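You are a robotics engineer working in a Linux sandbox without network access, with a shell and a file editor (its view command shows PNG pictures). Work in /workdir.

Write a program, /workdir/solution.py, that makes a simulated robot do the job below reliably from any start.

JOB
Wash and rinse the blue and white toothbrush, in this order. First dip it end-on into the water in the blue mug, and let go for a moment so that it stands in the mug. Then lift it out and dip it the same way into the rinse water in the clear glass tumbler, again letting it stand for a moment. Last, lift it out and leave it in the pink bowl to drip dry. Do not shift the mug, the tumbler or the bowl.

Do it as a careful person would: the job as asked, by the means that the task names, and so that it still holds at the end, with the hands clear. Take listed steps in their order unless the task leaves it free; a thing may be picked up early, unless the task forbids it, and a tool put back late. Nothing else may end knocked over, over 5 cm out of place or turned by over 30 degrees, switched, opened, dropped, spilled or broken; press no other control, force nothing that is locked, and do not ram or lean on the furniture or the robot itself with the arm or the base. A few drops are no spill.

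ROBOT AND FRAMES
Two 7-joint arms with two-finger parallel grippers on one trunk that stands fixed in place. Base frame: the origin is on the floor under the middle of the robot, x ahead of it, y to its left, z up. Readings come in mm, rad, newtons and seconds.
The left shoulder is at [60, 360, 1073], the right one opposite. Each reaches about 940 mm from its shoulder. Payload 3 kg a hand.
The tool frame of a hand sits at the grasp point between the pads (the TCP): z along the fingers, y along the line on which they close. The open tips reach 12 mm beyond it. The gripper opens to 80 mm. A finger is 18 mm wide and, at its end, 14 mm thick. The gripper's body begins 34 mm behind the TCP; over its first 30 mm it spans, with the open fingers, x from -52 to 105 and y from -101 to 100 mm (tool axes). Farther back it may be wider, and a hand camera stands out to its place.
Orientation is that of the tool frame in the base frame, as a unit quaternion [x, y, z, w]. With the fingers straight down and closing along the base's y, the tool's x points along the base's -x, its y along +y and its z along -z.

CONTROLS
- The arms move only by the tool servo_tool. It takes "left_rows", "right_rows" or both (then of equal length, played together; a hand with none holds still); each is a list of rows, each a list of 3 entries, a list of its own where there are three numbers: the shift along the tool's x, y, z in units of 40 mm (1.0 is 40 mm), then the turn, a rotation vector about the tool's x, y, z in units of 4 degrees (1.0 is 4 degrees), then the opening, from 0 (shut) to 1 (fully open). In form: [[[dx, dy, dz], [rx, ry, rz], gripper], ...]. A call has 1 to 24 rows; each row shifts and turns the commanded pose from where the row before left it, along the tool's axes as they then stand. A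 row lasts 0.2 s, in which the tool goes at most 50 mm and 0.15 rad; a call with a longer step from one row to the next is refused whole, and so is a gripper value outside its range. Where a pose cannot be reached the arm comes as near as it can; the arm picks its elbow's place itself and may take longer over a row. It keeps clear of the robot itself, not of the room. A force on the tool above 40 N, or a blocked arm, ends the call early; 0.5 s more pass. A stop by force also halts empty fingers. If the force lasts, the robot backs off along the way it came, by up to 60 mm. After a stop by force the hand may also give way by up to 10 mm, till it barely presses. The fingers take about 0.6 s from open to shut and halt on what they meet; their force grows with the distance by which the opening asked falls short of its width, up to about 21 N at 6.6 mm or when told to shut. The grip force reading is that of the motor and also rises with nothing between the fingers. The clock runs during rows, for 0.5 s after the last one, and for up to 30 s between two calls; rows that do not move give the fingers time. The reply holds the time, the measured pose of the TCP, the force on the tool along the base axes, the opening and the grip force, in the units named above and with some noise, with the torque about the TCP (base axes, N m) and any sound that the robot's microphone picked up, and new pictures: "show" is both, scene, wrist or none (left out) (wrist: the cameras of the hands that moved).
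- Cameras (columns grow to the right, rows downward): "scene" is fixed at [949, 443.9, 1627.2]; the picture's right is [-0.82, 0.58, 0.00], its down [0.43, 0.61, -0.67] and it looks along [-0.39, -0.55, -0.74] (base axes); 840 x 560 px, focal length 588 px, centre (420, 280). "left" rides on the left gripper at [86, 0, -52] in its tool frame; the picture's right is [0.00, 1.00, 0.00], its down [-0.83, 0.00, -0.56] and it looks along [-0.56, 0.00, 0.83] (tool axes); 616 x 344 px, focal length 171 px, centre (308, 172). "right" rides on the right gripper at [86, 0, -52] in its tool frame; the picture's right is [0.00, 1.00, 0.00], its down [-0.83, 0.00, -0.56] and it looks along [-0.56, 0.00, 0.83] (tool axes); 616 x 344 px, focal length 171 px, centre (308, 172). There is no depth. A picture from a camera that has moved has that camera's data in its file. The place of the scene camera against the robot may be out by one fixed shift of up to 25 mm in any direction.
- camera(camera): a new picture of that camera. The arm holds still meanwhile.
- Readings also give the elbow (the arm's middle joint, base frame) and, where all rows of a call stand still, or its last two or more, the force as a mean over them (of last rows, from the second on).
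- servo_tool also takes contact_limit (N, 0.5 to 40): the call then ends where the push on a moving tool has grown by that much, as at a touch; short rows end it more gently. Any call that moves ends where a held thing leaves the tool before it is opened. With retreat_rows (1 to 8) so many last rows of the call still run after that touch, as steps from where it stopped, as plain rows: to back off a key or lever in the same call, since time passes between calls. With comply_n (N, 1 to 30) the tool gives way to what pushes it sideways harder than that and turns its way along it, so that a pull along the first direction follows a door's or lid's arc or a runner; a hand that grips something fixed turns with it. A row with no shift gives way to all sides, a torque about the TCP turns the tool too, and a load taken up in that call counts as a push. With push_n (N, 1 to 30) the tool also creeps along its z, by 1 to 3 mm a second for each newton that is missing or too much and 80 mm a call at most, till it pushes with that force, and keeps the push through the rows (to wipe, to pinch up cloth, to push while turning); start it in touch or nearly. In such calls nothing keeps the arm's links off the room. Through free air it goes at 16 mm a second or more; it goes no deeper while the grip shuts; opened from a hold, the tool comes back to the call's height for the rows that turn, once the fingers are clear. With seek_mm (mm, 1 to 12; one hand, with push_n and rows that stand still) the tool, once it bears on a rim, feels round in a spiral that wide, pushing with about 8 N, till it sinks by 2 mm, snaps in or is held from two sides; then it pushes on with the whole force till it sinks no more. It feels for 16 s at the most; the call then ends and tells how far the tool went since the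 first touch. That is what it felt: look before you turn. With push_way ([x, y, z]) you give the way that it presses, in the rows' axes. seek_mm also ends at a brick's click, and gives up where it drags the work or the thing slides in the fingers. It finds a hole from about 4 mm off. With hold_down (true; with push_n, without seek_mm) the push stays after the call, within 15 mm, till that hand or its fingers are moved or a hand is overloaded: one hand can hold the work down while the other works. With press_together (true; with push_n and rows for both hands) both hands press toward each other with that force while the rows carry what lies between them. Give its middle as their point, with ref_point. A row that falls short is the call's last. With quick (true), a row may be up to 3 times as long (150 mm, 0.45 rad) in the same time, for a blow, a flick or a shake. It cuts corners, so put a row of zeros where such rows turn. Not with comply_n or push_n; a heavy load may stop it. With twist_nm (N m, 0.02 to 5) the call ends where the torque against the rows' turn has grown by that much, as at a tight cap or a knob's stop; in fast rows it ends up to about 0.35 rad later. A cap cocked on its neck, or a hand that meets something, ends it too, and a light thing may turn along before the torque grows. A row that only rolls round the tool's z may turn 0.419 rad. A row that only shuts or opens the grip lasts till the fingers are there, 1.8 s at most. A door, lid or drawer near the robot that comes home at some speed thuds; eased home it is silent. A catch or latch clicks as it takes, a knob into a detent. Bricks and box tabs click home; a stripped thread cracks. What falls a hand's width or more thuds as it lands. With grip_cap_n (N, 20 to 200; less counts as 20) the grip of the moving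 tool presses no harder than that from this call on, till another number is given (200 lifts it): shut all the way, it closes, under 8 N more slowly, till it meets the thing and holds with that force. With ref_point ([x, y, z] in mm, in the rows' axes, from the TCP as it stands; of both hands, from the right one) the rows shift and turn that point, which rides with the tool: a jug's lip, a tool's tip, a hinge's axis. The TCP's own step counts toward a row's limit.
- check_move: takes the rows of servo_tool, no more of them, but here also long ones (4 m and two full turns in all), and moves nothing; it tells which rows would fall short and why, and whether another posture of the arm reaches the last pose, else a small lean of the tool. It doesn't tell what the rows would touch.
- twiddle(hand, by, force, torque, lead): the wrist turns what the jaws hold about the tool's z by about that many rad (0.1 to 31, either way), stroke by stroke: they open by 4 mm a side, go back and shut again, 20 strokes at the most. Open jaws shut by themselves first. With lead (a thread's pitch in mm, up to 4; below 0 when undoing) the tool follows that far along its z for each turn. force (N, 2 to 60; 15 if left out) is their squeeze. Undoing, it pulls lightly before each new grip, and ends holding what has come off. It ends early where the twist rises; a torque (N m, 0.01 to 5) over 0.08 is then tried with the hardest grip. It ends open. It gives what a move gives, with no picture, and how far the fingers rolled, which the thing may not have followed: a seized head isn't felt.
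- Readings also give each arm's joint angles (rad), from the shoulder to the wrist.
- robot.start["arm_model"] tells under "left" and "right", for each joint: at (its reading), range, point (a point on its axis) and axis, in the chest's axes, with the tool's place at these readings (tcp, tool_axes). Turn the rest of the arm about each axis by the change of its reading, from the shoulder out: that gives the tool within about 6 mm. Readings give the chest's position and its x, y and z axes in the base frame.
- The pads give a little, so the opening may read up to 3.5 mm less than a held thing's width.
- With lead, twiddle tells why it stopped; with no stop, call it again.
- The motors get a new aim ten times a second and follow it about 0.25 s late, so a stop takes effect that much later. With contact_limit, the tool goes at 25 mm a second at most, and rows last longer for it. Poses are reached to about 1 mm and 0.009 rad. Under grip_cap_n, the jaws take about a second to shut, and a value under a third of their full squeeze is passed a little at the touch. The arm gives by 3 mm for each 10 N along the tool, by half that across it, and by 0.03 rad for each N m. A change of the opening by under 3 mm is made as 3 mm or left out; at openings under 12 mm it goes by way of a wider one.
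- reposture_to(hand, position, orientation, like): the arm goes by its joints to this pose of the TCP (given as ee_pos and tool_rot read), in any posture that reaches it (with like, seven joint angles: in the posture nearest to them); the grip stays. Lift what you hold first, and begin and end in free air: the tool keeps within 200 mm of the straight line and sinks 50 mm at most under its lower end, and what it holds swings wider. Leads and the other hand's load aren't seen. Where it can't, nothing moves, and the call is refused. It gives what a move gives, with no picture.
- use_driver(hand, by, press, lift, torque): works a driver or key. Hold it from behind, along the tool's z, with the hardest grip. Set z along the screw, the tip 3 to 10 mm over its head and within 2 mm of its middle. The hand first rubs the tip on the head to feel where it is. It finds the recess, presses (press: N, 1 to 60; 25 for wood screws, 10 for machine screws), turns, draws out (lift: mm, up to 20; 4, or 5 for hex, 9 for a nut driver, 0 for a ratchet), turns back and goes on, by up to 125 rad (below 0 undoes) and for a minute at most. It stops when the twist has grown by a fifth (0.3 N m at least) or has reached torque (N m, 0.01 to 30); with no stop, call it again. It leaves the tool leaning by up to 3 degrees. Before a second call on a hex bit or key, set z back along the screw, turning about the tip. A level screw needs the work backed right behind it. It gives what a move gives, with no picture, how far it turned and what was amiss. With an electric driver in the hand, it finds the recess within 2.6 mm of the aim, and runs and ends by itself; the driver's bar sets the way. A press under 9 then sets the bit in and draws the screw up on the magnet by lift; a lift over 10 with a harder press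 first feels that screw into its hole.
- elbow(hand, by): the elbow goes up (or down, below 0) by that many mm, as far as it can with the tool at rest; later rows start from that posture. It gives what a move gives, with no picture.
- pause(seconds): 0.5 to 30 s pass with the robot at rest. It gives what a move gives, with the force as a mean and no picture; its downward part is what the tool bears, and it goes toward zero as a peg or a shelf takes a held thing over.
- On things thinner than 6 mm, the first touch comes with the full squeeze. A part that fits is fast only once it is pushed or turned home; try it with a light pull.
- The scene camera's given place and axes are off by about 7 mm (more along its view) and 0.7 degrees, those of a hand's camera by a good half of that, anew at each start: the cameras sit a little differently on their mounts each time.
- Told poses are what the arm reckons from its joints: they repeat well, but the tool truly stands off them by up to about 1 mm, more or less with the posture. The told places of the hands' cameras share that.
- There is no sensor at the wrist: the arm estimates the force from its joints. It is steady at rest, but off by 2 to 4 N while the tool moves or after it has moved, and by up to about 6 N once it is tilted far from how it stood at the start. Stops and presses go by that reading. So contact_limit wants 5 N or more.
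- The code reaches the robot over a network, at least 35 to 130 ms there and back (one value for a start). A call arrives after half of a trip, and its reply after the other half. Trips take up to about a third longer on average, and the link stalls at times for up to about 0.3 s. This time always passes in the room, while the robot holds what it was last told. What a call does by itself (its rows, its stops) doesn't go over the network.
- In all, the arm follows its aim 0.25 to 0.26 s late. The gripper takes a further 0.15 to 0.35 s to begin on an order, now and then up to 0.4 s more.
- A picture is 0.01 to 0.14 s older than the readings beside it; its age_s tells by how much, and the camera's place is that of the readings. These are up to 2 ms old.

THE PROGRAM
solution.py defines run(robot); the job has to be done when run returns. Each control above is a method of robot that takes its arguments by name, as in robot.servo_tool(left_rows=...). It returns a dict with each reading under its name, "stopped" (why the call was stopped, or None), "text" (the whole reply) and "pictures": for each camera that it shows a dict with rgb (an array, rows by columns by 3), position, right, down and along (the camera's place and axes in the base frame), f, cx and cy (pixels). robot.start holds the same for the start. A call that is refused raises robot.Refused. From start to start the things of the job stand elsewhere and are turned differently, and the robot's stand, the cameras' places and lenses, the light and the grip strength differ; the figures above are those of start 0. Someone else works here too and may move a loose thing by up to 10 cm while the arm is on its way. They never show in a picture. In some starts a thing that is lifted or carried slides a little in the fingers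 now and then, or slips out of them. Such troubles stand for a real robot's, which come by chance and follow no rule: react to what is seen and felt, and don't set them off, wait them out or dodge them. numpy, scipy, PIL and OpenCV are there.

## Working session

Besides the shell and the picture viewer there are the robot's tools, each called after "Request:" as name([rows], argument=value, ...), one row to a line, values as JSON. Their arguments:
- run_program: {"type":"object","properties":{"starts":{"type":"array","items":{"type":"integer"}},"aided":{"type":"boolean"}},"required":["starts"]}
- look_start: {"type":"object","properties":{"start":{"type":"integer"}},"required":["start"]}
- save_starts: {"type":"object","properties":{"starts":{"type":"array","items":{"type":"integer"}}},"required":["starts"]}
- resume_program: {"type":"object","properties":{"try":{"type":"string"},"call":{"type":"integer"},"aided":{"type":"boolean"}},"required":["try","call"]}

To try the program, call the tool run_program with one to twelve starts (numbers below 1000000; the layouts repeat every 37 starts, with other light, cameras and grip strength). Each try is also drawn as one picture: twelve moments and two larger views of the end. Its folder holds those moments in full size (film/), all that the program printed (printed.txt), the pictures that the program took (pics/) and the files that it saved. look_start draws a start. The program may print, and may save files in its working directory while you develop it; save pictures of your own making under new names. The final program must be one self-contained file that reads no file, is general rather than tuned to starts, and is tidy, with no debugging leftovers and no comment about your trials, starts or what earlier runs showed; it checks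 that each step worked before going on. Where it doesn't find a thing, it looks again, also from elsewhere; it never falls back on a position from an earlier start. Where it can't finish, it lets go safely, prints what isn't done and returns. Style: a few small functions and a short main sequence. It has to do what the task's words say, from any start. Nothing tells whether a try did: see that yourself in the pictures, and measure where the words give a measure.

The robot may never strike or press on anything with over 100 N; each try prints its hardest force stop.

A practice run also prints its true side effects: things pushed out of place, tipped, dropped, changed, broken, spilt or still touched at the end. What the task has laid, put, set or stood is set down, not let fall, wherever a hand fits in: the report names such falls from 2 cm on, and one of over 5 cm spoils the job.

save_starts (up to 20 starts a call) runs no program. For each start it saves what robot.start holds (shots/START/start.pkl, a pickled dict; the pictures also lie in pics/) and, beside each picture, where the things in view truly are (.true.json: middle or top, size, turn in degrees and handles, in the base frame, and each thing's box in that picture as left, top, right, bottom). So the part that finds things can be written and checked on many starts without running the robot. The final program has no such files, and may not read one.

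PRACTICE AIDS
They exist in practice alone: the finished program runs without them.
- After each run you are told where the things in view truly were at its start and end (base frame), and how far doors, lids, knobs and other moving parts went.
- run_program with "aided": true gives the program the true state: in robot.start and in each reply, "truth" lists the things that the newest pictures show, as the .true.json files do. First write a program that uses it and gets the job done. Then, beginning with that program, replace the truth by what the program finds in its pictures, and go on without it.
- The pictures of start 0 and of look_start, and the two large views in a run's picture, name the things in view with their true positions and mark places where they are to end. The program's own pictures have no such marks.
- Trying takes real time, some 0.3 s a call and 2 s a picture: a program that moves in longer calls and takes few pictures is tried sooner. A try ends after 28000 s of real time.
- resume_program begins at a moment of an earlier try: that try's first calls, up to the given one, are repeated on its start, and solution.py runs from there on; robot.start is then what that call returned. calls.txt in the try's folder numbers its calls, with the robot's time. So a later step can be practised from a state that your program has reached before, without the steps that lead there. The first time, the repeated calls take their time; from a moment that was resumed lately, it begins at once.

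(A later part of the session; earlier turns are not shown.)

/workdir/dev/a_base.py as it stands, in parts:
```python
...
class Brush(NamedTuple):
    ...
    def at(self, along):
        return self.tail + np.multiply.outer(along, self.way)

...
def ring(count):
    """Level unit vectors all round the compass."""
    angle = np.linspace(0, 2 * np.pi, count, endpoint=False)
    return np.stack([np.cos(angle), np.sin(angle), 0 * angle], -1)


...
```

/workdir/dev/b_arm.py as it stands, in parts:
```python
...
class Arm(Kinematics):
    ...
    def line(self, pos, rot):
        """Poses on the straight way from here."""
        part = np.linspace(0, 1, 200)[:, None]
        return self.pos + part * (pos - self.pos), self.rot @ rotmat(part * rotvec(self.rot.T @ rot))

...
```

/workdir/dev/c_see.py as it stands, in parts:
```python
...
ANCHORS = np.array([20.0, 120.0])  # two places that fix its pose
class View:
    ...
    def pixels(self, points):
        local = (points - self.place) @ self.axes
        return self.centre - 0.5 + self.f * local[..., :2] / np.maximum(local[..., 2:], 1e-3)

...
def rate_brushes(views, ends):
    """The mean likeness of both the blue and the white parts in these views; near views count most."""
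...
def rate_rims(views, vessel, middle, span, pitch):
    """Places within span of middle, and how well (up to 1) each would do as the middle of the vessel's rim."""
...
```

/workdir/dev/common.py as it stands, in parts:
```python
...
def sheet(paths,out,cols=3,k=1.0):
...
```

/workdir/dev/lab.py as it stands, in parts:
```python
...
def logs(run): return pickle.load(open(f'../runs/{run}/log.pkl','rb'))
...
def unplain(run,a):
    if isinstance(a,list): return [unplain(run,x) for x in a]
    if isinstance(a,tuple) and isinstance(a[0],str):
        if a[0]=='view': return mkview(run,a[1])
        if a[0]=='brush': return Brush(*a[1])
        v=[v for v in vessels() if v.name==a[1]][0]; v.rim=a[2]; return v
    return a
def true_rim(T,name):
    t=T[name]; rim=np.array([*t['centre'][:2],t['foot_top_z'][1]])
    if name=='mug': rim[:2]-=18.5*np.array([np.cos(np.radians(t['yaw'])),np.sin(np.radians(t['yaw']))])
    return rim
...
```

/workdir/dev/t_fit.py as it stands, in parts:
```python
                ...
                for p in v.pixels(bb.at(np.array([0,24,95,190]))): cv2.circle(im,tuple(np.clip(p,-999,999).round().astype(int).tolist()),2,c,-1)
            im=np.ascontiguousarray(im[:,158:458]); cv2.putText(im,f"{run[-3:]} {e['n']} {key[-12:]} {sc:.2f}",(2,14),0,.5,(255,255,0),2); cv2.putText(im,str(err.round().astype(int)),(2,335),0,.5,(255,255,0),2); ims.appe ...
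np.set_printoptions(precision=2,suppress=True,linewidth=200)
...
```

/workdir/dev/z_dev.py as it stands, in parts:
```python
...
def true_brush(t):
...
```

Request:
run_program(starts=[111,112,115,118,121,132,137,142], aided=true)

```text
start 111: the program ran to its end; ended at 769 s after 264 calls; force stops 0; side effects: none; picture: runs/008_start111/film.png
truly, at the start (base frame, mm): toothbrush middle [629.0, 188.0, 758.0], turned -86.0 degrees; mug middle [600.0, 6.0, 797.0], turned -152.0 degrees; tumbler middle [728.0, 218.0, 796.0], turned 171.0 degrees; pink bowl middle [835.0, -180.0, 899.0], turned 90.0 degrees; book middle [850.0, -212.0, 842.0], turned 114.0 degrees; spray bottle trigger middle [857.0, 399.0, 975.0], turned to -0.0 degrees (shut 0.0, open 20.0); book middle [850.0, -216.0, 805.0], turned 111.0 degrees
truly, at the end (base frame, mm): toothbrush middle [629.0, 229.0, 758.0], turned 55.0 degrees; mug middle [601.0, 6.0, 797.0], turned -154.0 degrees; tumbler middle [728.0, 218.0, 796.0], turned 171.0 degrees; pink bowl middle [830.0, -182.0, 899.0], turned 87.0 degrees
truly, parts that move: spray bottle trigger turns from 0 (shut) to 20 (open) degrees: -0 at the start, -0 to -0 on the way, -0 at the end
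solution.py:387: RuntimeWarning: invalid value encountered in divide
  edge = (slope ** 2).sum(-1) / ((abs(slope) ** 2).sum(-1) + 0.1)
77 ERR /pick/grasp 1 0.78 [-10. -14.  -3.] [ 8.  4. 19.]
77 ERR /pick/grasp 2 0.73 [ -9. -14.   0.] [ 7.  3. 19.]
79 ERR /pick/grasp 1 0.76 [-10. -12.  -2.] [ 7.  4. 17.]
79 ERR /pick/grasp 3 0.73 [ -7. -11.  -2.] [ 8.  5. 16.]
81 ERR /pick/grasp 1 0.84 [ -9. -11.  -4.] [13.  5. 18.]
89 STOP stopped in row 1 (right hand): the held thing left the tool; the commanded pose is now the measured one
On the way to the pink bowl: the brush has slipped out of the fingers.
On the way to the pink bowl: the brush is not to be seen.
On the way to the pink bowl: the brush is not to be seen.
132 STOP stopped in row 4 (right hand): the held thing left the tool; the commanded pose is now the measured one
On the way to the pink bowl: the brush has slipped out of the fingers.
135 ERR /glance 2 0.63 [29. 59. 20.] [ 42.  17. 106.]
On the way to the pink bowl: the brush is not to be seen.
On the way to the pink bowl: the brush is not to be seen.
On the way to the pink bowl: the brush is not to be seen.
193 MOVED pink bowl [835.0, -180.0, 899.0] [830.0, -182.0, 899.0]
On the way to the pink bowl: the pink bowl is not to be seen.
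222 ERR /hand_over/grasp 1 0.48 [  5.  49. -28.] [ -3.  34. -65.]
250 ERR /hand_over/grasp 1 0.64 [-13.  42. -32.] [ 14.  26. -52.]
Not done: putting the brush in the pink bowl.
surv pick hand put pick put pick put!89 glan!92 surv!105 surv pick put!132 glan pick!140 surv!154 surv!168 surv pick put!197 glan lay_ pick hand lay_ pick pick hand lay_ pick with

start 112: the program ran to its end; ended at 344 s after 156 calls; force stops 0; side effects: none; picture: runs/008_start112/film.png
truly, at the start (base frame, mm): toothbrush middle [744.0, -128.0, 758.0], turned 119.0 degrees; mug middle [578.0, -43.0, 797.0], turned -161.0 degrees; tumbler middle [399.0, 55.0, 796.0], turned 82.0 degrees; pink bowl middle [930.0, 135.0, 899.0], turned 180.0 degrees; spray bottle trigger middle [351.0, 157.0, 975.0], turned to -0.0 degrees (shut 0.0, open 20.0); lid middle [385.0, 315.0, 891.0], turned -160.0 degrees; dial scale pan middle [464.0, 445.0, 888.0], slid to -0.0 (shut -2.0, open 20.0); black tea tin middle [625.0, 295.0, 807.0], turned -165.0 degrees; spray bottle middle [385.0, 170.0, 885.0], turned 20.0 degrees; blue cracker bag middle [745.0, 350.0, 822.0], turned -158.0 degrees; wipes canister middle [385.0, 315.0, 821.0], turned -160.0 degrees
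truly, at the end (base frame, mm): toothbrush middle [915.0, 170.0, 922.0], turned -62.0 degrees; mug middle [580.0, -43.0, 797.0], turned -163.0 degrees; tumbler middle [399.0, 55.0, 796.0], turned 82.0 degrees; pink bowl middle [930.0, 135.0, 899.0], turned 180.0 degrees; spray bottle trigger middle [351.0, 157.0, 975.0], turned to -0.0 degrees (shut 0.0, open 20.0); lid middle [385.0, 315.0, 891.0], turned -160.0 degrees; dial scale pan middle [464.0, 445.0, 888.0], slid to -0.0 (shut -2.0, open 20.0)
truly, parts that move: spray bottle trigger turns from 0 (shut) to 20 (open) degrees: -0 at the start, -0 to -0 on the way, -0 at the end; dial scale pan slides from -2 (shut) to 20 (open) mm: -0 at the start, -0 to -0 on the way, -0 at the end
solution.py:387: RuntimeWarning: invalid value encountered in divide
  edge = (slope ** 2).sum(-1) / ((abs(slope) ** 2).sum(-1) + 0.1)
On the way to the mug: the brush is not to be seen.
On the way to the pink bowl: the pink bowl is not to be seen.
On the way to the pink bowl: the pink bowl is not to be seen.
On the way to the pink bowl: the place is out of reach or too cramped.
111 ERR find_rim pink bowl [-23.   13.8   0.9]
On the way to the pink bowl: the pink bowl is not to be seen.
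126 ERR find_rim pink bowl [-20.6  13.8   0.9]
134 ERR find_rim pink bowl [-18.2  11.4   0.9]
142 ERR find_rim pink bowl [-6.2 11.4  0.9]
150 ERR find_rim pink bowl [-3.8  9.   0.9]
surv pick!19 glan pick hand put pick put pick put!98 glan put!105 surv!105 glan put put put!120 glan put put put put put put put with

start 115: the program ran to its end; ended at 249 s after 108 calls; force stops 0; side effects: none; picture: runs/008_start115/film.png
truly, at the start (base frame, mm): toothbrush middle [798.0, 4.0, 758.0], turned 71.0 degrees; mug middle [578.0, -42.0, 797.0], turned -84.0 degrees; tumbler middle [605.0, 137.0, 796.0], turned 20.0 degrees; pink bowl middle [835.0, -230.0, 899.0], turned 90.0 degrees; spray bottle trigger middle [857.0, 349.0, 975.0], turned to -0.0 degrees (shut 0.0, open 20.0)
truly, at the end (base frame, mm): toothbrush middle [801.0, -208.0, 921.0], turned -41.0 degrees; mug middle [578.0, -42.0, 797.0], turned -84.0 degrees; tumbler middle [605.0, 137.0, 796.0], turned 20.0 degrees; pink bowl middle [835.0, -230.0, 899.0], turned 90.0 degrees
truly, parts that move: spray bottle trigger turns from 0 (shut) to 20 (open) degrees: -0 at the start, -0 to -0 on the way, -0 at the end; dial scale pan slides from -2 (shut) to 20 (open) mm: -0 at the start, -0 to -0 on the way, -0 at the end
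solution.py:387: RuntimeWarning: invalid value encountered in divide
  edge = (slope ** 2).sum(-1) / ((abs(slope) ** 2).sum(-1) + 0.1)
17 ERR /pick/grasp 1 0.76 [ 4. 26.  8.] [ 8. 24.  1.]
On the way to the pink bowl: the pink bowl is not to be seen.
surv pick pick hand put pick put pick put!95 glan put with

start 118: the program ran to its end; ended at 332 s after 140 calls; force stops 0; side effects: none; picture: runs/008_start118/film.png
truly, at the start (base frame, mm): toothbrush middle [783.0, -114.0, 758.0], turned 71.0 degrees; mug middle [582.0, 33.0, 797.0], turned -91.0 degrees; tumbler middle [447.0, 61.0, 796.0], turned -2.0 degrees; pink bowl middle [930.0, 135.0, 899.0], turned 180.0 degrees; spray bottle trigger middle [351.0, 157.0, 975.0], turned to -0.0 degrees (shut 0.0, open 20.0); lid middle [385.0, 315.0, 891.0], turned -160.0 degrees; spray bottle middle [385.0, 170.0, 885.0], turned 20.0 degrees; dial scale pan middle [464.0, 445.0, 888.0], slid to -0.0 (shut -2.0, open 20.0); wipes canister middle [385.0, 315.0, 821.0], turned -160.0 degrees; black tea tin middle [625.0, 295.0, 807.0], turned -165.0 degrees
truly, at the end (base frame, mm): toothbrush middle [904.0, 104.0, 919.0], turned 41.0 degrees; mug middle [582.0, 33.0, 797.0], turned -91.0 degrees; tumbler middle [447.0, 61.0, 796.0], turned -3.0 degrees; pink bowl middle [930.0, 135.0, 899.0], turned -180.0 degrees; lid middle [385.0, 315.0, 891.0], turned -160.0 degrees; spray bottle trigger middle [351.0, 157.0, 975.0], turned to -0.0 degrees (shut 0.0, open 20.0); dial scale pan middle [464.0, 445.0, 888.0], slid to -0.0 (shut -2.0, open 20.0)
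truly, parts that move: spray bottle trigger turns from 0 (shut) to 20 (open) degrees: -0 at the start, -0 to -0 on the way, -0 at the end; dial scale pan slides from -2 (shut) to 20 (open) mm: -0 at the start, -0 to -0 on the way, -0 at the end
solution.py:387: RuntimeWarning: invalid value encountered in divide
  edge = (slope ** 2).sum(-1) / ((abs(slope) ** 2).sum(-1) + 0.1)
79 ERR /pick/grasp 1 0.88 [-1.  7. 10.] [ -1. -12.   1.]
82 STOP stopped in row 3 (left hand): the held thing left the tool; the commanded pose is now the measured one
On the way to the pink bowl: the brush has slipped out of the fingers.
89 ERR /pick/grasp 1 0.89 [ 1.  4. 13.] [ -3. -10.   6.]
89 ERR /pick/grasp 2 0.89 [ 2.  4. 15.] [ -2. -11.   7.]
91 ERR /pick/grasp 1 0.89 [ 1.  6. 14.] [ -2. -12.   4.]
91 ERR /pick/grasp 3 0.88 [ 1.  5. 13.] [ -2. -12.   4.]
93 ERR /pick/grasp 1 0.89 [ 1.  8. 13.] [ -3. -13.   2.]
93 ERR /pick/grasp 4 0.86 [ 1.  6. 12.] [ -2. -12.   4.]
On the way to the pink bowl: the fingers have missed the brush.
On the way to the pink bowl: the pink bowl is not to be seen.
surv pick hand put pick put pick!82 glan pick!97 surv pick put!128 glan put with

start 121: the program ran to its end; ended at 376 s after 151 calls; force stops 0; side effects: none; picture: runs/008_start121/film.png
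truly, at the start (base frame, mm): toothbrush middle [617.0, -28.0, 758.0], turned 23.0 degrees; mug middle [864.0, 147.0, 797.0], turned -74.0 degrees; tumbler middle [690.0, 126.0, 796.0], turned -121.0 degrees; pink bowl middle [835.0, -230.0, 899.0], turned 90.0 degrees; spray bottle trigger middle [857.0, 350.0, 975.0], turned to -0.0 degrees (shut 0.0, open 20.0)
truly, at the end (base frame, mm): toothbrush middle [814.0, -195.0, 921.0], turned -67.0 degrees; mug middle [864.0, 147.0, 797.0], turned -74.0 degrees; tumbler middle [690.0, 127.0, 796.0], turned -120.0 degrees; pink bowl middle [835.0, -230.0, 899.0], turned 90.0 degrees
truly, parts that move: spray bottle trigger turns from 0 (shut) to 20 (open) degrees: -0 at the start, -0 to -0 on the way, -0 at the end; dial scale pan slides from -2 (shut) to 20 (open) mm: -0 at the start, -0 to -0 on the way, -0 at the end
solution.py:387: RuntimeWarning: invalid value encountered in divide
  edge = (slope ** 2).sum(-1) / ((abs(slope) ** 2).sum(-1) + 0.1)
25 STOP stopped in row 10 (right hand): the held thing left the tool; the commanded pose is now the measured one
On the way to the mug: the brush has slipped out of the fingers.
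39 STOP stopped in row 7 (right hand): the held thing left the tool; the commanded pose is now the measured one
On the way to the mug: the brush has slipped out of the fingers.
70 ERR /hand_over/grasp 1 0.87 [-7.  8. 10.] [ 4.  1. -8.]
93 ERR find_rim mug [-7.4  0.4  4.2]
135 ERR find_rim pink bowl [-4.8  3.8  5.2]
138 ERR find_rim pink bowl [-7.2  8.6  5.2]
142 ERR find_rim pink bowl [-4.8  3.8  5.2]
145 ERR find_rim pink bowl [-9.6  6.2  5.2]
150 ERR /put 2 0.79 [-8. -1. 13.] [ 1. 17. -5.]
surv pick!25 glan pick!39 surv pick hand hand put pick put pick put put with

start 132: the program ran to its end; ended at 850 s after 323 calls; force stops 3, the hardest at 40 N; side effects: none; picture: runs/008_start132/film.png
truly, at the start (base frame, mm): toothbrush middle [709.0, 117.0, 758.0], turned 90.0 degrees; mug middle [835.0, -19.0, 797.0], turned 34.0 degrees; tumbler middle [800.0, 110.0, 796.0], turned 90.0 degrees; pink bowl middle [835.0, -280.0, 899.0], turned 90.0 degrees; spray bottle trigger middle [857.0, 299.0, 975.0], turned to -0.0 degrees (shut 0.0, open 20.0); book middle [850.0, -312.0, 842.0], turned 114.0 degrees
truly, at the end (base frame, mm): toothbrush middle [648.0, -93.0, 755.0], turned -134.0 degrees; mug middle [835.0, -19.0, 797.0], turned 34.0 degrees; tumbler middle [802.0, 111.0, 796.0], turned 92.0 degrees; pink bowl middle [835.0, -280.0, 899.0], turned 90.0 degrees
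truly, parts that move: spray bottle trigger turns from 0 (shut) to 20 (open) degrees: -0 at the start, -0 to -0 on the way, -0 at the end; dial scale pan slides from -2 (shut) to 20 (open) mm: -0 at the start, -0 to -0 on the way, -0 at the end
solution.py:387: RuntimeWarning: invalid value encountered in divide
  edge = (slope ** 2).sum(-1) / ((abs(slope) ** 2).sum(-1) + 0.1)
On the way to the pink bowl: the pink bowl is not to be seen.
On the way to the pink bowl: the pink bowl is not to be seen.
126 STOP stopped in row 1 (right hand): the force on the tool passed its limit at 40 N (the readings are from after the stop); the commanded pose is now the measured one
On the way to the pink bowl: the brush has slipped out of the fingers.
140 STOP stopped in row 1 (right hand): the force on the tool passed its limit at 40 N (the readings are from after the stop); the commanded pose is now the measured one
On the way to the pink bowl: the fingers have missed the brush.
On the way to the pink bowl: the pink bowl is not to be seen.
On the way to the pink bowl: the pink bowl is not to be seen.
On the way to the pink bowl: the brush is not to be seen.
On the way to the pink bowl: the pink bowl is not to be seen.
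263 ERR find_rim pink bowl [ 9.6 -8.6 -1.7]
271 ERR find_rim pink bowl [ 12.  -15.8  -1.7]
On the way to the pink bowl: the pink bowl is not to be seen.
On the way to the pink bowl: the pink bowl is not to be seen.
316 STOP stopped in row 4 (right hand): the force on the tool passed its limit at 40 N (the readings are from after the stop); the commanded pose is now the measured one
Not done: putting the brush in the pink bowl.
surv pick hand put pick put pick put!89 glan put!96 surv pick!127 glan pick!142 surv pick hand put!188 glan put!195 surv pick!222 glan pick hand put!257 glan put put put put put!280 glan put!287 surv pick with

start 137: the program ran to its end; ended at 484 s after 171 calls; force stops 1, the hardest at 40 N; side effects: toothbrush was let fall 3 cm into its place; picture: runs/008_start137/film.png
truly, at the start (base frame, mm): toothbrush middle [582.0, 73.0, 758.0], turned 90.0 degrees; mug middle [639.0, -182.0, 797.0], turned -79.0 degrees; tumbler middle [677.0, 116.0, 796.0], turned 59.0 degrees; pink bowl middle [835.0, -280.0, 899.0], turned 90.0 degrees
truly, at the end (base frame, mm): toothbrush middle [652.0, -2.0, 757.0], turned 1.0 degrees; mug middle [639.0, -182.0, 797.0], turned -79.0 degrees; tumbler middle [677.0, 116.0, 796.0], turned 59.0 degrees; pink bowl middle [835.0, -280.0, 899.0], turned 90.0 degrees
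truly, parts that move: spray bottle trigger turns from 0 (shut) to 20 (open) degrees: -0 at the start, -0 to -0 on the way, -0 at the end
solution.py:387: RuntimeWarning: invalid value encountered in divide
  edge = (slope ** 2).sum(-1) / ((abs(slope) ** 2).sum(-1) + 0.1)
26 ERR find_rim mug [-72.  -91.1  -1.1]
28 ERR find_rim mug [ -61.9 -201.4   -1.1]
On the way to the mug: the mug is not to be seen.
34 ERR find_rim mug [  25.  -279.4   -1.1]
66 ERR find_rim mug [  37.2 -395.3   -1.1]
69 ERR find_rim mug [ -33.  -301.7   -1.1]
72 ERR find_rim mug [-162.2 -217.    -1.1]
75 ERR find_rim mug [-258.1 -153.5   -1.1]
78 ERR find_rim mug [-329.4 -105.5   -1.1]
80 ERR find_rim mug [-451.9 -227.    -1.1]
90 ERR /pick/grasp 1 0.91 [-14.  -1.  84.] [-42.   1.  -9.]
94 ERR /pick/grasp 1 0.92 [-21.   2.  84.] [-45.   0.  -2.]
96 ERR /pick/grasp 1 0.91 [-19.   4.  84.] [-45.   0.  -7.]
96 ERR /pick/grasp 2 0.9 [-19.   3.  84.] [-45.   0.  -6.]
98 ERR /pick/grasp 1 0.91 [-9.  5. 84.] [-43.   0. -17.]
98 ERR /pick/grasp 3 0.85 [-16.   4.  84.] [-45.   1.  -9.]
100 ERR /pick/grasp 1 0.9 [ 0.  4. 83.] [-42.  -0. -28.]
100 ERR /pick/grasp 4 0.81 [-7.  5. 82.] [-44.  -0. -22.]
On the way to the mug: the fingers have missed the brush.
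120 STOP stopped in row 1 (right hand): the force on the tool passed its limit at 40 N (the readings are from after the stop); the commanded pose is now the measured one
On the way to the mug: the fingers have missed the brush.
Not done: putting the brush in the mug.
Not done: putting the brush in the tumbler.
Not done: putting the brush in the pink bowl.
surv pick put put put!30 glan put lay_ pick hand put put put put put put lay_ pick pick!104 glan pick!122 surv pick hand with

start 142: the program ran to its end; ended at 316 s after 131 calls; force stops 0; side effects: none; picture: runs/008_start142/film.png
truly, at the start (base frame, mm): toothbrush middle [682.0, 189.0, 758.0], turned -178.0 degrees; mug middle [641.0, -55.0, 797.0], turned -91.0 degrees; tumbler middle [690.0, 278.0, 796.0], turned 13.0 degrees; pink bowl middle [835.0, -180.0, 899.0], turned 90.0 degrees; spray bottle trigger middle [857.0, 400.0, 975.0], turned to -0.0 degrees (shut 0.0, open 20.0)
truly, at the end (base frame, mm): toothbrush middle [825.0, -217.0, 921.0], turned 79.0 degrees; mug middle [644.0, -54.0, 797.0], turned -89.0 degrees; tumbler middle [690.0, 278.0, 796.0], turned 13.0 degrees; pink bowl middle [835.0, -180.0, 899.0], turned 90.0 degrees
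truly, parts that move: spray bottle trigger turns from 0 (shut) to 20 (open) degrees: -0 at the start, -0 to -0 on the way, -0 at the end
solution.py:387: RuntimeWarning: invalid value encountered in divide
  edge = (slope ** 2).sum(-1) / ((abs(slope) ** 2).sum(-1) + 0.1)
56 ERR /pick/grasp 1 0.74 [-1. -3. 12.] [-1. 22.  3.]
56 ERR /pick/grasp 2 0.73 [-1. -3. 12.] [-1. 21.  3.]
58 ERR /pick/grasp 1 0.77 [-0. -6. 13.] [-1. 15.  5.]
58 ERR /pick/grasp 3 0.73 [-1. -3. 12.] [-0. 15.  5.]
60 ERR /pick/grasp 1 0.77 [-1. -7. 10.] [ 1. 16.  2.]
62 MOVED mug [641.0, -55.0, 797.0] [643.0, -54.0, 798.0]
67 STOP stopped in row 12 (right hand): the force on the tool changed by as much as was asked; the commanded pose now lies on the row's line, as far along as the tool got
89 ERR find_rim pink bowl [-3.  21.  -1.3]
On the way to the pink bowl: the pink bowl is not to be seen.
105 ERR find_rim pink bowl [ 9.   4.2 -1.3]
On the way to the pink bowl: the pink bowl is not to be seen.
surv pick hand put pick put pick put put put!99 glan put put put!118 glan put with
```

```bash
cd /workdir/runs; grep -v "^[0-9]* servo_tool" 008_start111/trace.txt | cut -c1-190 | sed -n 1,110p
```

```text
0 start 0.0 None ([600.0, 260.0, 1253.0], 80.0) ([652.0, -197.0, 1185.0], 80.0) ([626.0, 226.0, 754.0], -86.0, 0, [750.0, 767.0])
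== /survey
== /survey/withdraw
    find_vessel mug [618.  15. 844.] err [ 1.8  0.1 -1. ]
    find_vessel tumbler [730. 218. 841.] err [ 2.1  0.4 -1. ]
    find_vessel pink bowl [ 832. -181.  939.] err [-3.  -0.6  2. ]
    search_brush /survey 24 score 0.64 [628. 283. 753.] [ 0.04 -1.    0.02] err [ 5.  0. -0.] [3. 0. 1.] [-0.  0.  3.]
== /pick
== /pick/grasp
== /pick/grasp/hover ('left', 0.09, array([631., 198., 764.]), array([75., -0., 42.]), array([-0.93,  0.  , -0.37]))
15 camera None None ([626.0, 226.0, 754.0], -86.0, 0, [750.0, 767.0])
    fit_brush /pick/grasp 1 score 0.89 [622. 282. 753.] [ 0.06 -1.    0.01] err [-1. -1. -1.] [-2. -1. -0.] [-3. -1.  0.]
17 camera None None ([626.0, 226.0, 754.0], -86.0, 0, [750.0, 767.0])
    fit_brush /pick/grasp 1 score 0.88 [622. 282. 755.] [ 0.04 -1.   -0.03] err [-1. -1.  0.] [-3. -1. -2.] [-6. -1. -4.]
    fit_brush /pick/grasp 2 score 0.89 [622. 282. 756.] [ 0.05 -1.   -0.04] err [-0. -1.  1.] [-2. -1. -2.] [-5. -1. -5.]
19 camera None None ([626.0, 226.0, 754.0], -86.0, 0, [750.0, 767.0])
    fit_brush /pick/grasp 1 score 0.9 [621. 282. 753.] [ 0.05 -1.    0.  ] err [-1. -0. -1.] [-2. -0. -1.] [-4. -1. -1.]
    fit_brush /pick/grasp 3 score 0.89 [622. 282. 753.] [ 0.05 -1.   -0.  ] err [-1. -1. -1.] [-3. -1. -1.] [-5. -1. -2.]
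21 camera None None ([626.0, 226.0, 754.0], -86.0, 0, [750.0, 767.0])
    fit_brush /pick/grasp 1 score 0.96 [621. 282. 753.] [ 0.06 -1.    0.  ] err [-1. -1. -1.] [-2. -1. -1.] [-2. -1. -1.]
    fit_brush /pick/grasp 4 score 0.91 [622. 282. 753.] [ 0.05 -1.   -0.  ] err [-1. -1. -1.] [-2. -1. -1.] [-4. -1. -1.]
== /hand_over
== /hand_over/hover ('left', 0.55, array([ 673.,   95., 1062.]), array([75., -0., 42.]), array([-0.93,  0.  , -0.37]))
== /hand_over/grasp
== /hand_over/grasp/hover ('right', 0.93, array([ 644.,   54., 1101.]), array([ -0.,  -0., -22.]), array([0., 0., 1.]))
29 camera None None ([659.0, 66.0, 1080.0], 47.0, 60, [979.0, 1130.0])
    fit_brush /hand_over/grasp 1 score 0.73 [ 632.   39. 1121.] [ 0.51  0.49 -0.71] err [1. 1. 0.] [ 3. -0.  1.] [ 7. -1.  3.]
31 camera None None ([659.0, 66.0, 1080.0], 47.0, 60, [979.0, 1130.0])
    fit_brush /hand_over/grasp 1 score 0.73 [ 632.   39. 1121.] [ 0.5   0.49 -0.71] err [ 0.  2. -0.] [3. 1. 0.] [ 5. -1.  1.]
    fit_brush /hand_over/grasp 2 score 0.73 [ 631.   39. 1121.] [ 0.51  0.49 -0.71] err [0. 1. 0.] [ 3. -0.  2.] [ 7. -2.  3.]
33 camera None None ([659.0, 66.0, 1080.0], 47.0, 60, [979.0, 1130.0])
    fit_brush /hand_over/grasp 1 score 0.76 [ 631.   39. 1120.] [ 0.52  0.49 -0.7 ] err [-0.  2. -1.] [ 4. -0.  1.] [ 9. -2.  3.]
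    fit_brush /hand_over/grasp 3 score 0.73 [ 631.   39. 1121.] [ 0.52  0.49 -0.7 ] err [-0.  1. -0.] [ 3. -0.  1.] [ 8. -2.  3.]
35 camera None None ([659.0, 66.0, 1080.0], 47.0, 60, [979.0, 1130.0])
    fit_brush /hand_over/grasp 1 score 0.77 [ 629.   39. 1119.] [ 0.56  0.48 -0.67] err [-1.  1. -1.] [ 5. -1.  2.] [13. -3.  7.]
    fit_brush /hand_over/grasp 4 score 0.74 [ 629.   39. 1119.] [ 0.55  0.49 -0.68] err [-1.  1. -1.] [ 5. -0.  2.] [12. -2.  5.]
== /put
== /put/hover ('right', 0.82, array([579., -18., 916.]), array([ -0.,  -0., -22.]), array([0., 0., 1.]))
42 camera None None ([577.0, -22.0, 997.0], 32.0, 105, [868.0, 1053.0])
    fit_brush /put 1 score 0.76 [ 559.  -36. 1047.] [ 0.32  0.28 -0.9 ] err [ 0. -2. -2.] [ 1.  5. -0.] [ 2. 12.  2.]
    find_rim mug [617.  15. 844.] err [ 0.7  0.1 -1. ]
45 camera None None ([589.0, -11.0, 885.0], 30.0, 104, [756.0, 941.0])
    find_rim mug [618.  14. 844.] err [ 1.8 -1.  -1. ]
47 pause 135.3 None ([400.0, 400.0, 1261.0], 40.0) ([578.0, -18.0, 916.0], 60.5) ([580.0, -14.0, 871.0], 35.0, 120, [755.0, 922.0])
48 camera None None ([580.0, -14.0, 871.0], 35.0, 120, [755.0, 922.0])
50 camera None None ([580.0, -14.0, 871.0], 35.0, 120, [755.0, 922.0])
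    fit_brush /put 2 score 0.64 [553. -36. 917.] [ 0.47  0.37 -0.8 ] err [-0. -3. -1.] [-0.  1.  1.] [0. 4. 3.]
== /pick
== /pick/grasp
== /pick/grasp/hover ('left', 0.81, array([563., -28., 899.]), array([ -0.,  -0., -22.]), array([0., 0., 1.]))
53 camera None None ([580.0, -14.0, 871.0], 35.0, 120, [755.0, 922.0])
    fit_brush /pick/grasp 1 score 0.86 [551. -32. 917.] [ 0.49  0.3  -0.82] err [-3.  1. -1.] [-1. -1. -1.] [ 1. -4. -1.]
55 camera None None ([580.0, -14.0, 871.0], 35.0, 120, [755.0, 922.0])
    fit_brush /pick/grasp 1 score 0.86 [550. -31. 919.] [ 0.48  0.28 -0.83] err [-3.  1.  1.] [-2. -2.  0.] [-0. -6. -1.]
    fit_brush /pick/grasp 2 score 0.86 [550. -30. 919.] [ 0.48  0.28 -0.83] err [-3.  1.  1.] [-2. -2.  0.] [-1. -6. -0.]
57 camera None None ([580.0, -14.0, 871.0], 35.0, 120, [755.0, 922.0])
    fit_brush /pick/grasp 1 score 0.88 [549. -30. 919.] [ 0.5   0.28 -0.82] err [-4.  2.  1.] [-1. -2.  1.] [ 1. -7.  0.]
    fit_brush /pick/grasp 3 score 0.86 [550. -30. 919.] [ 0.49  0.28 -0.82] err [-3.  2.  1.] [-2. -2.  0.] [ 0. -6. -0.]
59 camera None None ([580.0, -14.0, 871.0], 35.0, 120, [755.0, 922.0])
    fit_brush /pick/grasp 1 score 0.9 [549. -28. 920.] [ 0.49  0.26 -0.83] err [-4.  3.  2.] [-2. -2.  1.] [ 1. -8.  0.]
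    fit_brush /pick/grasp 4 score 0.87 [550. -30. 919.] [ 0.49  0.28 -0.83] err [-3.  2.  1.] [-2. -2.  1.] [ 0. -6.  0.]
== /put
== /put/hover ('left', 0.88, array([703., 172., 920.]), array([ -0.,  -0., -22.]), array([0., 0., 1.]))
64 camera None None ([704.0, 173.0, 992.0], 59.0, 104, [867.0, 1047.0])
    fit_brush /put 1 score 0.89 [ 691.  151. 1044.] [ 0.21  0.36 -0.91] err [-1. -1.  1.] [-1. -1.  0.] [-2. -1.  0.]
    find_rim tumbler [729. 215. 841.] err [ 1.  -2.9 -1. ]
67 camera None None ([712.0, 184.0, 888.0], 59.0, 103, [762.0, 943.0])
    find_rim tumbler [728. 217. 841.] err [-0.1 -0.7 -1. ]
69 pause 180.7 None ([703.0, 171.0, 920.0], 60.2) ([400.0, -400.0, 1259.0], 40.5) ([709.0, 171.0, 871.0], 67.0, 95, [759.0, 921.0])
70 camera None None ([709.0, 171.0, 871.0], 67.0, 95, [759.0, 921.0])
72 camera None None ([709.0, 171.0, 871.0], 67.0, 95, [759.0, 921.0])
    fit_brush /put 2 score 0.95 [694. 139. 918.] [ 0.25  0.54 -0.8 ] err [-1. -1.  1.] [ 0. -1.  1.] [ 2. -1.  2.]
== /pick
== /pick/grasp
== /pick/grasp/hover ('right', 0.89, array([700., 151., 900.]), array([ -0.,  -0., -22.]), array([0., 0., 1.]))
75 camera None None ([709.0, 171.0, 871.0], 67.0, 95, [759.0, 921.0])
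    fit_brush /pick/grasp 1 score 0.74 [691. 131. 914.] [ 0.31  0.63 -0.72] err [-3. -8. -1.] [ 3. -1.  6.] [10.  6. 14.]
77 camera None None ([709.0, 171.0, 871.0], 67.0, 95, [759.0, 921.0])
    fit_brush /pick/grasp 1 score 0.78 [683. 123. 912.] [ 0.34  0.65 -0.68] err [-10. -14.  -3.] [-2. -6.  7.] [ 8.  4. 19.]
    fit_brush /pick/grasp 2 score 0.73 [685. 124. 915.] [ 0.33  0.64 -0.69] err [ -9. -14.   0.] [-2. -6.  9.] [ 7.  3. 19.]
79 camera None None ([709.0, 171.0, 871.0], 67.0, 95, [759.0, 921.0])
    fit_brush /pick/grasp 1 score 0.76 [684. 125. 912.] [ 0.33  0.64 -0.69] err [-10. -12.  -2.] [-2. -5.  7.] [ 7.  4. 17.]
    fit_brush /pick/grasp 3 score 0.73 [687. 127. 913.] [ 0.32  0.64 -0.7 ] err [ -7. -11.  -2.] [-0. -3.  7.] [ 8.  5. 16.]
81 camera None None ([709.0, 171.0, 871.0], 67.0, 95, [759.0, 921.0])
    fit_brush /pick/grasp 1 score 0.84 [684. 126. 910.] [ 0.36  0.64 -0.67] err [ -9. -11.  -4.] [ 1. -4.  6.] [13.  5. 18.]
    fit_brush /pick/grasp 4 score 0.76 [688. 129. 912.] [ 0.32  0.63 -0.7 ] err [-6. -9. -2.] [ 1. -2.  6.] [ 9.  6. 15.]
== /put
== /put/hover ('right', 0.94, array([ 727., -142.,  978.]), array([ -0.,  -0., -22.]), array([0., 0., 1.]))
86 camera None None ([738.0, -144.0, 1049.0], -28.0, 137, [950.0, 1091.0])
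    fit_brush /put 1 score 0.76 [ 689. -129. 1080.] [ 0.75 -0.3  -0.58] err [-9. -3. -5.] [-1.  0.  2.] [ 8.  4. 10.]
    find_rim pink bowl [ 830. -181.  939.] err [-5.4 -0.6  2. ]
!! /put the brush has slipped out of the fingers
== /glance
90 pause 222.6 None ([401.0, 398.0, 1261.0], 40.2) ([727.0, -142.0, 979.0], 0.0) ([888.0, -130.0, 938.0], -137.0, 32, [866.0, 978.0])
91 camera None None ([888.0, -130.0, 938.0], -137.0, 32, [866.0, 978.0])
92 camera None None ([888.0, -130.0, 938.0], -137.0, 32, [866.0, 978.0])
!! /glance the brush is not to be seen
== /survey
== /survey/withdraw
    find_vessel mug [619.  14. 845.] err [ 1.3 -0.5 -0.2]
    find_vessel tumbler [730. 217. 842.] err [ 2.4 -0.7 -0.2]
    find_vessel pink bowl [ 832. -181.  940.] err [-3.  -0.6  2.8]
!! /survey the brush is not to be seen
== /survey
== /survey/withdraw
    find_vessel mug [618.  14. 846.] err [ 0.5 -0.5  0.9]
    find_vessel tumbler [729. 217. 843.] err [ 1.2 -0.7  0.9]
    find_vessel pink bowl [ 832. -181.  939.] err [-3.  -0.6  1.9]
    search_brush /survey 24 score 0.57 [922. -96. 973.] [-0.6  -0.59 -0.55] err [-1.  1.  5.] [1. 1. 2.] [ 4.  1. -1.]
== /pick
```

```bash
cd /workdir/dev; cat > t_rim.py <<'EOF'
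from lab import *
import warnings; warnings.simplefilter('ignore')
ims=[]
for run in sys.argv[1:]:
    for e in logs(run):
        if e['fn']!='find_rim': continue
        views,v,others,mid,span=[unplain(run,a) for a in e['args']]
        tr=true_rim(e['T'],v.name); err=None if e['out'] is None else (e['out']-tr).round()
        pts,sc=rate_rims(views,v,mid,span,v.radius/35); near=np.linalg.norm((pts-tr)[:,:2],axis=1)<5
        V=views[0]; d=tr-V.place
        bad=err is None or np.linalg.norm(err[:2])>5
        print(run[-3:],e['n'],v.name,'err',err,'best %.2f true %.2f'%(sc.max(),sc[near].max() if near.any() else -1),'elev %.0f dist %.0f'%(np.degrees(np.arcsin(-d[2]/np.linalg.norm(d))),np.linalg.norm(d)),'px',V.pixels(tr).round(),'BAD'*int(bad))
        if bad and np.linalg.norm(mid-tr)<12:
            im=V.rgb.copy()
            for p in V.pixels(tr+v.radius*ring(40)): cv2.circle(im,tuple(int(x) for x in p.clip(-999,999)),1,(0,255,0),-1)
            cv2.putText(im,f"{run[-3:]} {e['n']}",(5,18),0,.6,(255,255,0),2); ims.append(im)
common.sheet(ims[::max(1,len(ims)//12)][:12],'z.jpg',3)
EOF
OMP_NUM_THREADS=1 python t_rim.py 008_start{111,112,115,118,121,132,137,142}
```

```text
111 42 mug err [ 1.  0. -1.] best 0.81 true 0.81 elev 51 dist 257 px [313. 118.] 
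111 45 mug err [ 2. -1. -1.] best 0.53 true 0.53 elev 33 dist 171 px [297. 178.] 
111 64 tumbler err [ 1. -3. -1.] best 0.46 true 0.46 elev 77 dist 264 px [304. 136.] 
111 67 tumbler err [-0. -1. -1.] best 0.49 true 0.49 elev 71 dist 162 px [320. 152.] 
111 86 pink bowl err [-5. -1.  2.] best 0.58 true 0.53 elev 25 dist 249 px [318. 112.] BAD
111 197 pink bowl err None best 0.10 true 0.02 elev 83 dist 120 px [ 317. -599.] BAD
112 52 mug err [ 0.  1. -0.] best 0.81 true 0.81 elev 79 dist 276 px [301. 131.] 
112 55 mug err [ 1.  1. -0.] best 0.77 true 0.77 elev 73 dist 165 px [316. 150.] 
112 73 tumbler err [-4.  2. -0.] best 0.37 true 0.37 elev 77 dist 277 px [311. 132.] 
112 76 tumbler err [-0.  1. -0.] best 0.46 true 0.46 elev 70 dist 169 px [297. 136.] 
112 94 pink bowl err [-1.  2.  1.] best 0.55 true 0.55 elev 24 dist 259 px [317. 114.] 
112 97 pink bowl err None best 0.19 true 0.15 elev 5 dist 212 px [293. 173.] BAD
112 101 pink bowl err [-1.  2.  1.] best 0.51 true 0.51 elev 24 dist 257 px [318. 117.] 
112 104 pink bowl err None best 0.15 true 0.12 elev 5 dist 211 px [293. 173.] BAD
112 108 pink bowl err [-1.  2.  1.] best 0.54 true 0.54 elev 25 dist 257 px [319. 117.] 
112 111 pink bowl err [-23.  14.   1.] best 0.25 true 0.17 elev 6 dist 210 px [293. 173.] BAD
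112 114 pink bowl err [-1.  2.  1.] best 0.55 true 0.55 elev 23 dist 279 px [320. 126.] 
112 116 pink bowl err [-1.  2.  1.] best 0.55 true 0.55 elev 25 dist 259 px [318. 117.] 
112 119 pink bowl err None best 0.18 true 0.13 elev 5 dist 210 px [292. 173.] BAD
112 123 pink bowl err [-1.  2.  1.] best 0.56 true 0.56 elev 25 dist 258 px [319. 117.] 
112 126 pink bowl err [-21.  14.   1.] best 0.24 true 0.17 elev 6 dist 210 px [291. 173.] BAD
112 129 pink bowl err [-1.  2.  1.] best 0.50 true 0.50 elev 23 dist 278 px [319. 126.] 
112 131 pink bowl err [-1.  2.  1.] best 0.56 true 0.56 elev 26 dist 257 px [318. 119.] 
112 134 pink bowl err [-18.  11.   1.] best 0.22 true 0.17 elev 6 dist 209 px [292. 174.] BAD
112 137 pink bowl err [-1.  2.  1.] best 0.53 true 0.53 elev 24 dist 274 px [319. 126.] 
112 139 pink bowl err [-1.  2.  1.] best 0.54 true 0.54 elev 26 dist 257 px [318. 119.] 
112 142 pink bowl err [-6. 11.  1.] best 0.29 true 0.24 elev 6 dist 209 px [292. 174.] BAD
112 145 pink bowl err [-1.  2.  1.] best 0.55 true 0.55 elev 25 dist 266 px [315. 120.] 
112 147 pink bowl err [-1.  2.  1.] best 0.57 true 0.57 elev 26 dist 258 px [319. 120.] 
112 150 pink bowl err [-4.  9.  1.] best 0.30 true 0.26 elev 6 dist 208 px [291. 174.] BAD
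115 47 mug err [1. 1. 0.] best 0.75 true 0.75 elev 51 dist 254 px [315. 119.] 
115 50 mug err [0. 0. 0.] best 0.58 true 0.58 elev 34 dist 168 px [301. 180.] 
115 70 tumbler err [-1.  2.  0.] best 0.44 true 0.44 elev 87 dist 264 px [307. 134.] 
115 73 tumbler err [1. 2. 0.] best 0.56 true 0.56 elev 87 dist 159 px [306. 143.] 
115 91 pink bowl err [-1. -1. -1.] best 0.64 true 0.64 elev 22 dist 243 px [307. 108.] 
115 94 pink bowl err None best 0.14 true 0.06 elev 0 dist 200 px [310. 177.] BAD
115 98 pink bowl err [-1. -1. -1.] best 0.63 true 0.63 elev 25 dist 244 px [302. 114.] 
115 101 pink bowl err [ 2. -3. -1.] best 0.26 true 0.26 elev 4 dist 200 px [327. 171.] 
118 42 mug err [-4.  1. -0.] best 0.84 true 0.84 elev 87 dist 263 px [310. 132.] 
118 45 mug err [-2.  1. -0.] best 0.83 true 0.83 elev 88 dist 153 px [312. 146.] 
118 63 tumbler err [-3. -2. -0.] best 0.53 true 0.46 elev 79 dist 263 px [315. 133.] 
118 66 tumbler err [-3. -1. -0.] best 0.52 true 0.52 elev 72 dist 158 px [303. 146.] 
118 124 pink bowl err [-1.  0.  3.] best 0.31 true 0.31 elev 65 dist 208 px [290.  22.] 
118 127 pink bowl err None best 0.20 true 0.19 elev 52 dist 118 px [344.  36.] BAD
118 131 pink bowl err [-1.  0.  3.] best 0.29 true 0.29 elev 64 dist 204 px [292.  20.] 
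118 134 pink bowl err [-4.  2.  3.] best 0.21 true 0.21 elev 52 dist 119 px [343.  34.] 
121 90 mug err [-4. -2.  4.] best 0.82 true 0.82 elev 48 dist 266 px [307. 122.] 
121 93 mug err [-7.  0.  4.] best 0.66 true 0.55 elev 27 dist 179 px [310. 178.] BAD
121 111 tumbler err [-4.  2.  4.] best 0.31 true 0.31 elev 50 dist 265 px [301. 123.] 
121 114 tumbler err [-2.  4.  4.] best 0.23 true 0.23 elev 30 dist 176 px [319. 165.] 
121 135 pink bowl err [-5.  4.  5.] best 0.57 true 0.54 elev 57 dist 255 px [317. 142.] BAD
121 138 pink bowl err [-7.  9.  5.] best 0.38 true 0.30 elev 46 dist 172 px [284. 127.] BAD
121 142 pink bowl err [-5.  4.  5.] best 0.58 true 0.55 elev 55 dist 262 px [311. 137.] BAD
121 145 pink bowl err [-10.   6.   5.] best 0.41 true 0.35 elev 44 dist 178 px [279. 120.] BAD
132 42 mug err [ 1. -1. -3.] best 0.83 true 0.83 elev 77 dist 260 px [309. 133.] 
132 45 mug err [ 1.  0. -3.] best 0.77 true 0.77 elev 69 dist 154 px [288. 153.] 
132 64 tumbler err [ 2. -1. -3.] best 0.40 true 0.40 elev 51 dist 259 px [304. 119.] 
132 67 tumbler err [ 3. -2. -3.] best 0.32 true 0.32 elev 30 dist 176 px [321. 166.] 
132 85 pink bowl err [ 2. -4. -2.] best 0.45 true 0.45 elev 24 dist 247 px [299. 113.] 
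132 88 pink bowl err None best 0.18 true 0.10 elev 5 dist 204 px [326. 173.] BAD
132 92 pink bowl err [ 2. -4. -2.] best 0.51 true 0.51 elev 25 dist 251 px [300. 117.] 
132 95 pink bowl err None best 0.20 true 0.08 elev 4 dist 203 px [327. 170.] BAD
132 184 pink bowl err [ 2. -1. -2.] best 0.52 true 0.52 elev 24 dist 248 px [299. 113.] 
132 187 pink bowl err None best 0.18 true 0.12 elev 4 dist 204 px [328. 171.] BAD
132 191 pink bowl err [ 2. -1. -2.] best 0.51 true 0.51 elev 24 dist 251 px [302. 112.] 
132 194 pink bowl err None best 0.18 true 0.11 elev 3 dist 204 px [329. 169.] BAD
132 253 pink bowl err [ 2. -1. -2.] best 0.54 true 0.54 elev 25 dist 248 px [321. 115.] 
132 256 pink bowl err None best 0.20 true 0.16 elev 4 dist 205 px [294. 174.] BAD
132 260 pink bowl err [ 2. -1. -2.] best 0.55 true 0.55 elev 25 dist 249 px [321. 116.] 
132 263 pink bowl err [10. -9. -2.] best 0.25 true 0.22 elev 4 dist 204 px [294. 173.] BAD
132 266 pink bowl err [ 2. -1. -2.] best 0.56 true 0.56 elev 26 dist 240 px [321. 112.] 
132 268 pink bowl err [ 2. -1. -2.] best 0.58 true 0.58 elev 25 dist 249 px [320. 112.] 
132 271 pink bowl err [ 12. -16.  -2.] best 0.23 true 0.15 elev 4 dist 203 px [292. 172.] BAD
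132 274 pink bowl err [ 2. -1. -2.] best 0.57 true 0.57 elev 23 dist 232 px [313. 105.] 
132 276 pink bowl err [ 2. -1. -2.] best 0.54 true 0.54 elev 22 dist 248 px [312. 110.] 
132 279 pink bowl err None best 0.12 true 0.10 elev -0 dist 206 px [310. 176.] BAD
132 283 pink bowl err [ 2. -4. -2.] best 0.51 true 0.51 elev 21 dist 247 px [313. 110.] 
132 286 pink bowl err None best 0.11 true 0.06 elev -0 dist 206 px [310. 177.] BAD
137 26 mug err [-72. -91.  -1.] best 0.24 true 0.00 elev 64 dist 146 px [ 302. -111.] BAD
137 28 mug err [ -62. -201.   -1.] best 0.24 true 0.00 elev 51 dist 176 px [ 876. -501.] BAD
137 30 mug err None best 0.20 true -1.00 elev 33 dist 240 px [746.  23.] BAD
137 34 mug err [  25. -279.   -1.] best 0.21 true -1.00 elev 34 dist 241 px [736.  34.] BAD
137 66 mug err [  37. -395.   -1.] best 0.23 true -1.00 elev 25 dist 489 px [350. 187.] BAD
137 69 mug err [ -33. -302.   -1.] best 0.32 true -1.00 elev 36 dist 448 px [492. 302.] BAD
137 72 mug err [-162. -217.   -1.] best 0.38 true -1.00 elev 38 dist 439 px [411. 230.] BAD
137 75 mug err [-258. -153.   -1.] best 0.36 true -1.00 elev 43 dist 397 px [349. 269.] BAD
137 78 mug err [-329. -106.   -1.] best 0.33 true -1.00 elev 42 dist 400 px [296. 305.] BAD
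137 80 mug err [-452. -227.   -1.] best 0.31 true -1.00 elev 40 dist 423 px [231. 327.] BAD
142 43 mug err [ 1. -1. -0.] best 0.74 true 0.74 elev 52 dist 258 px [303. 119.] 
142 46 mug err [-0. -1. -0.] best 0.57 true 0.57 elev 33 dist 170 px [320. 176.] 
142 65 tumbler err [ 2.  3. -0.] best 0.44 true 0.44 elev 51 dist 263 px [312. 119.] 
142 68 tumbler err [ 1.  3. -0.] best 0.38 true 0.38 elev 33 dist 182 px [293. 165.] 
142 86 pink bowl err [ 7.  2. -1.] best 0.55 true 0.54 elev 24 dist 252 px [296. 114.] BAD
142 89 pink bowl err [-3. 21. -1.] best 0.31 true 0.28 elev 4 dist 210 px [322. 166.] BAD
142 93 pink bowl err [ 4. -3. -1.] best 0.57 true 0.56 elev 22 dist 261 px [301. 106.] 
142 95 pink bowl err [ 4. -3. -1.] best 0.59 true 0.58 elev 22 dist 251 px [306. 111.] 
142 98 pink bowl err None best 0.15 true 0.10 elev 0 dist 209 px [306. 174.] BAD
142 102 pink bowl err [ 4. -1. -1.] best 0.56 true 0.56 elev 24 dist 252 px [318. 113.] 
142 105 pink bowl err [ 9.  4. -1.] best 0.23 true 0.17 elev 4 dist 209 px [290. 171.] BAD
142 108 pink bowl err [ 4. -1. -1.] best 0.59 true 0.59 elev 25 dist 251 px [298. 111.] 
142 111 pink bowl err [-1. -1. -1.] best 0.31 true 0.31 elev 5 dist 205 px [324. 169.] 
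142 114 pink bowl err [ 4. -3. -1.] best 0.61 true 0.60 elev 21 dist 257 px [304. 115.] 
142 117 pink bowl err None best 0.16 true 0.06 elev 1 dist 217 px [305. 177.] BAD
142 122 pink bowl err [ 4. -1. -1.] best 0.58 true 0.58 elev 25 dist 260 px [296. 118.] 
142 125 pink bowl err [-1. -1. -1.] best 0.29 true 0.29 elev 5 dist 213 px [319. 175.] 
```

```bash
cd /workdir/dev; cat > t_bad.py <<'EOF'
from lab import *
import warnings; warnings.simplefilter('ignore')
ims=[]
for a in sys.argv[1:]:
    run,n=a.split(':'); run=run if '_' in run else '008_start'+run
    e=[e for e in logs(run) if e['fn'] in('fit_brush','search_brush') and e['n']==int(n)][0]
    V=unplain(run,e['args'][0])[-1]; t=true_brush(e['T']['toothbrush']); o=e['out'] and unplain(run,e['out'])
    k=3; c=V.pixels(t.at(50)).clip([110,70],[506,274]); x0,y0=int(c[0]-110),int(c[1]-70)
    im=cv2.resize(V.rgb[y0:y0+140,x0:x0+220],None,fx=k,fy=k,interpolation=cv2.INTER_CUBIC)
    for b,col,dx in((t,(0,255,0),-40),(o,(255,0,0),40)):
        if b:
            for p in (V.pixels(b.at(np.array([0,24,95,190])))-[x0,y0]+.5)*k: cv2.line(im,(int(p[0]+dx),int(p[1])),(int(p[0]+dx*.4),int(p[1])),col,1); cv2.circle(im,tuple(int(x) for x in p),2,col,-1)
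    cv2.putText(im,a+' true %.2f'%rate_brushes([V],t.at(ANCHORS)[None])[0],(5,18),0,.6,(255,255,0),2); ims.append(im)
common.sheet(ims,'z.jpg',3)
EOF
OMP_NUM_THREADS=1 python t_bad.py 111:77 111:81 111:59 118:79 118:89 118:93 142:56 142:60 121:70
```

```text
(no output)
```

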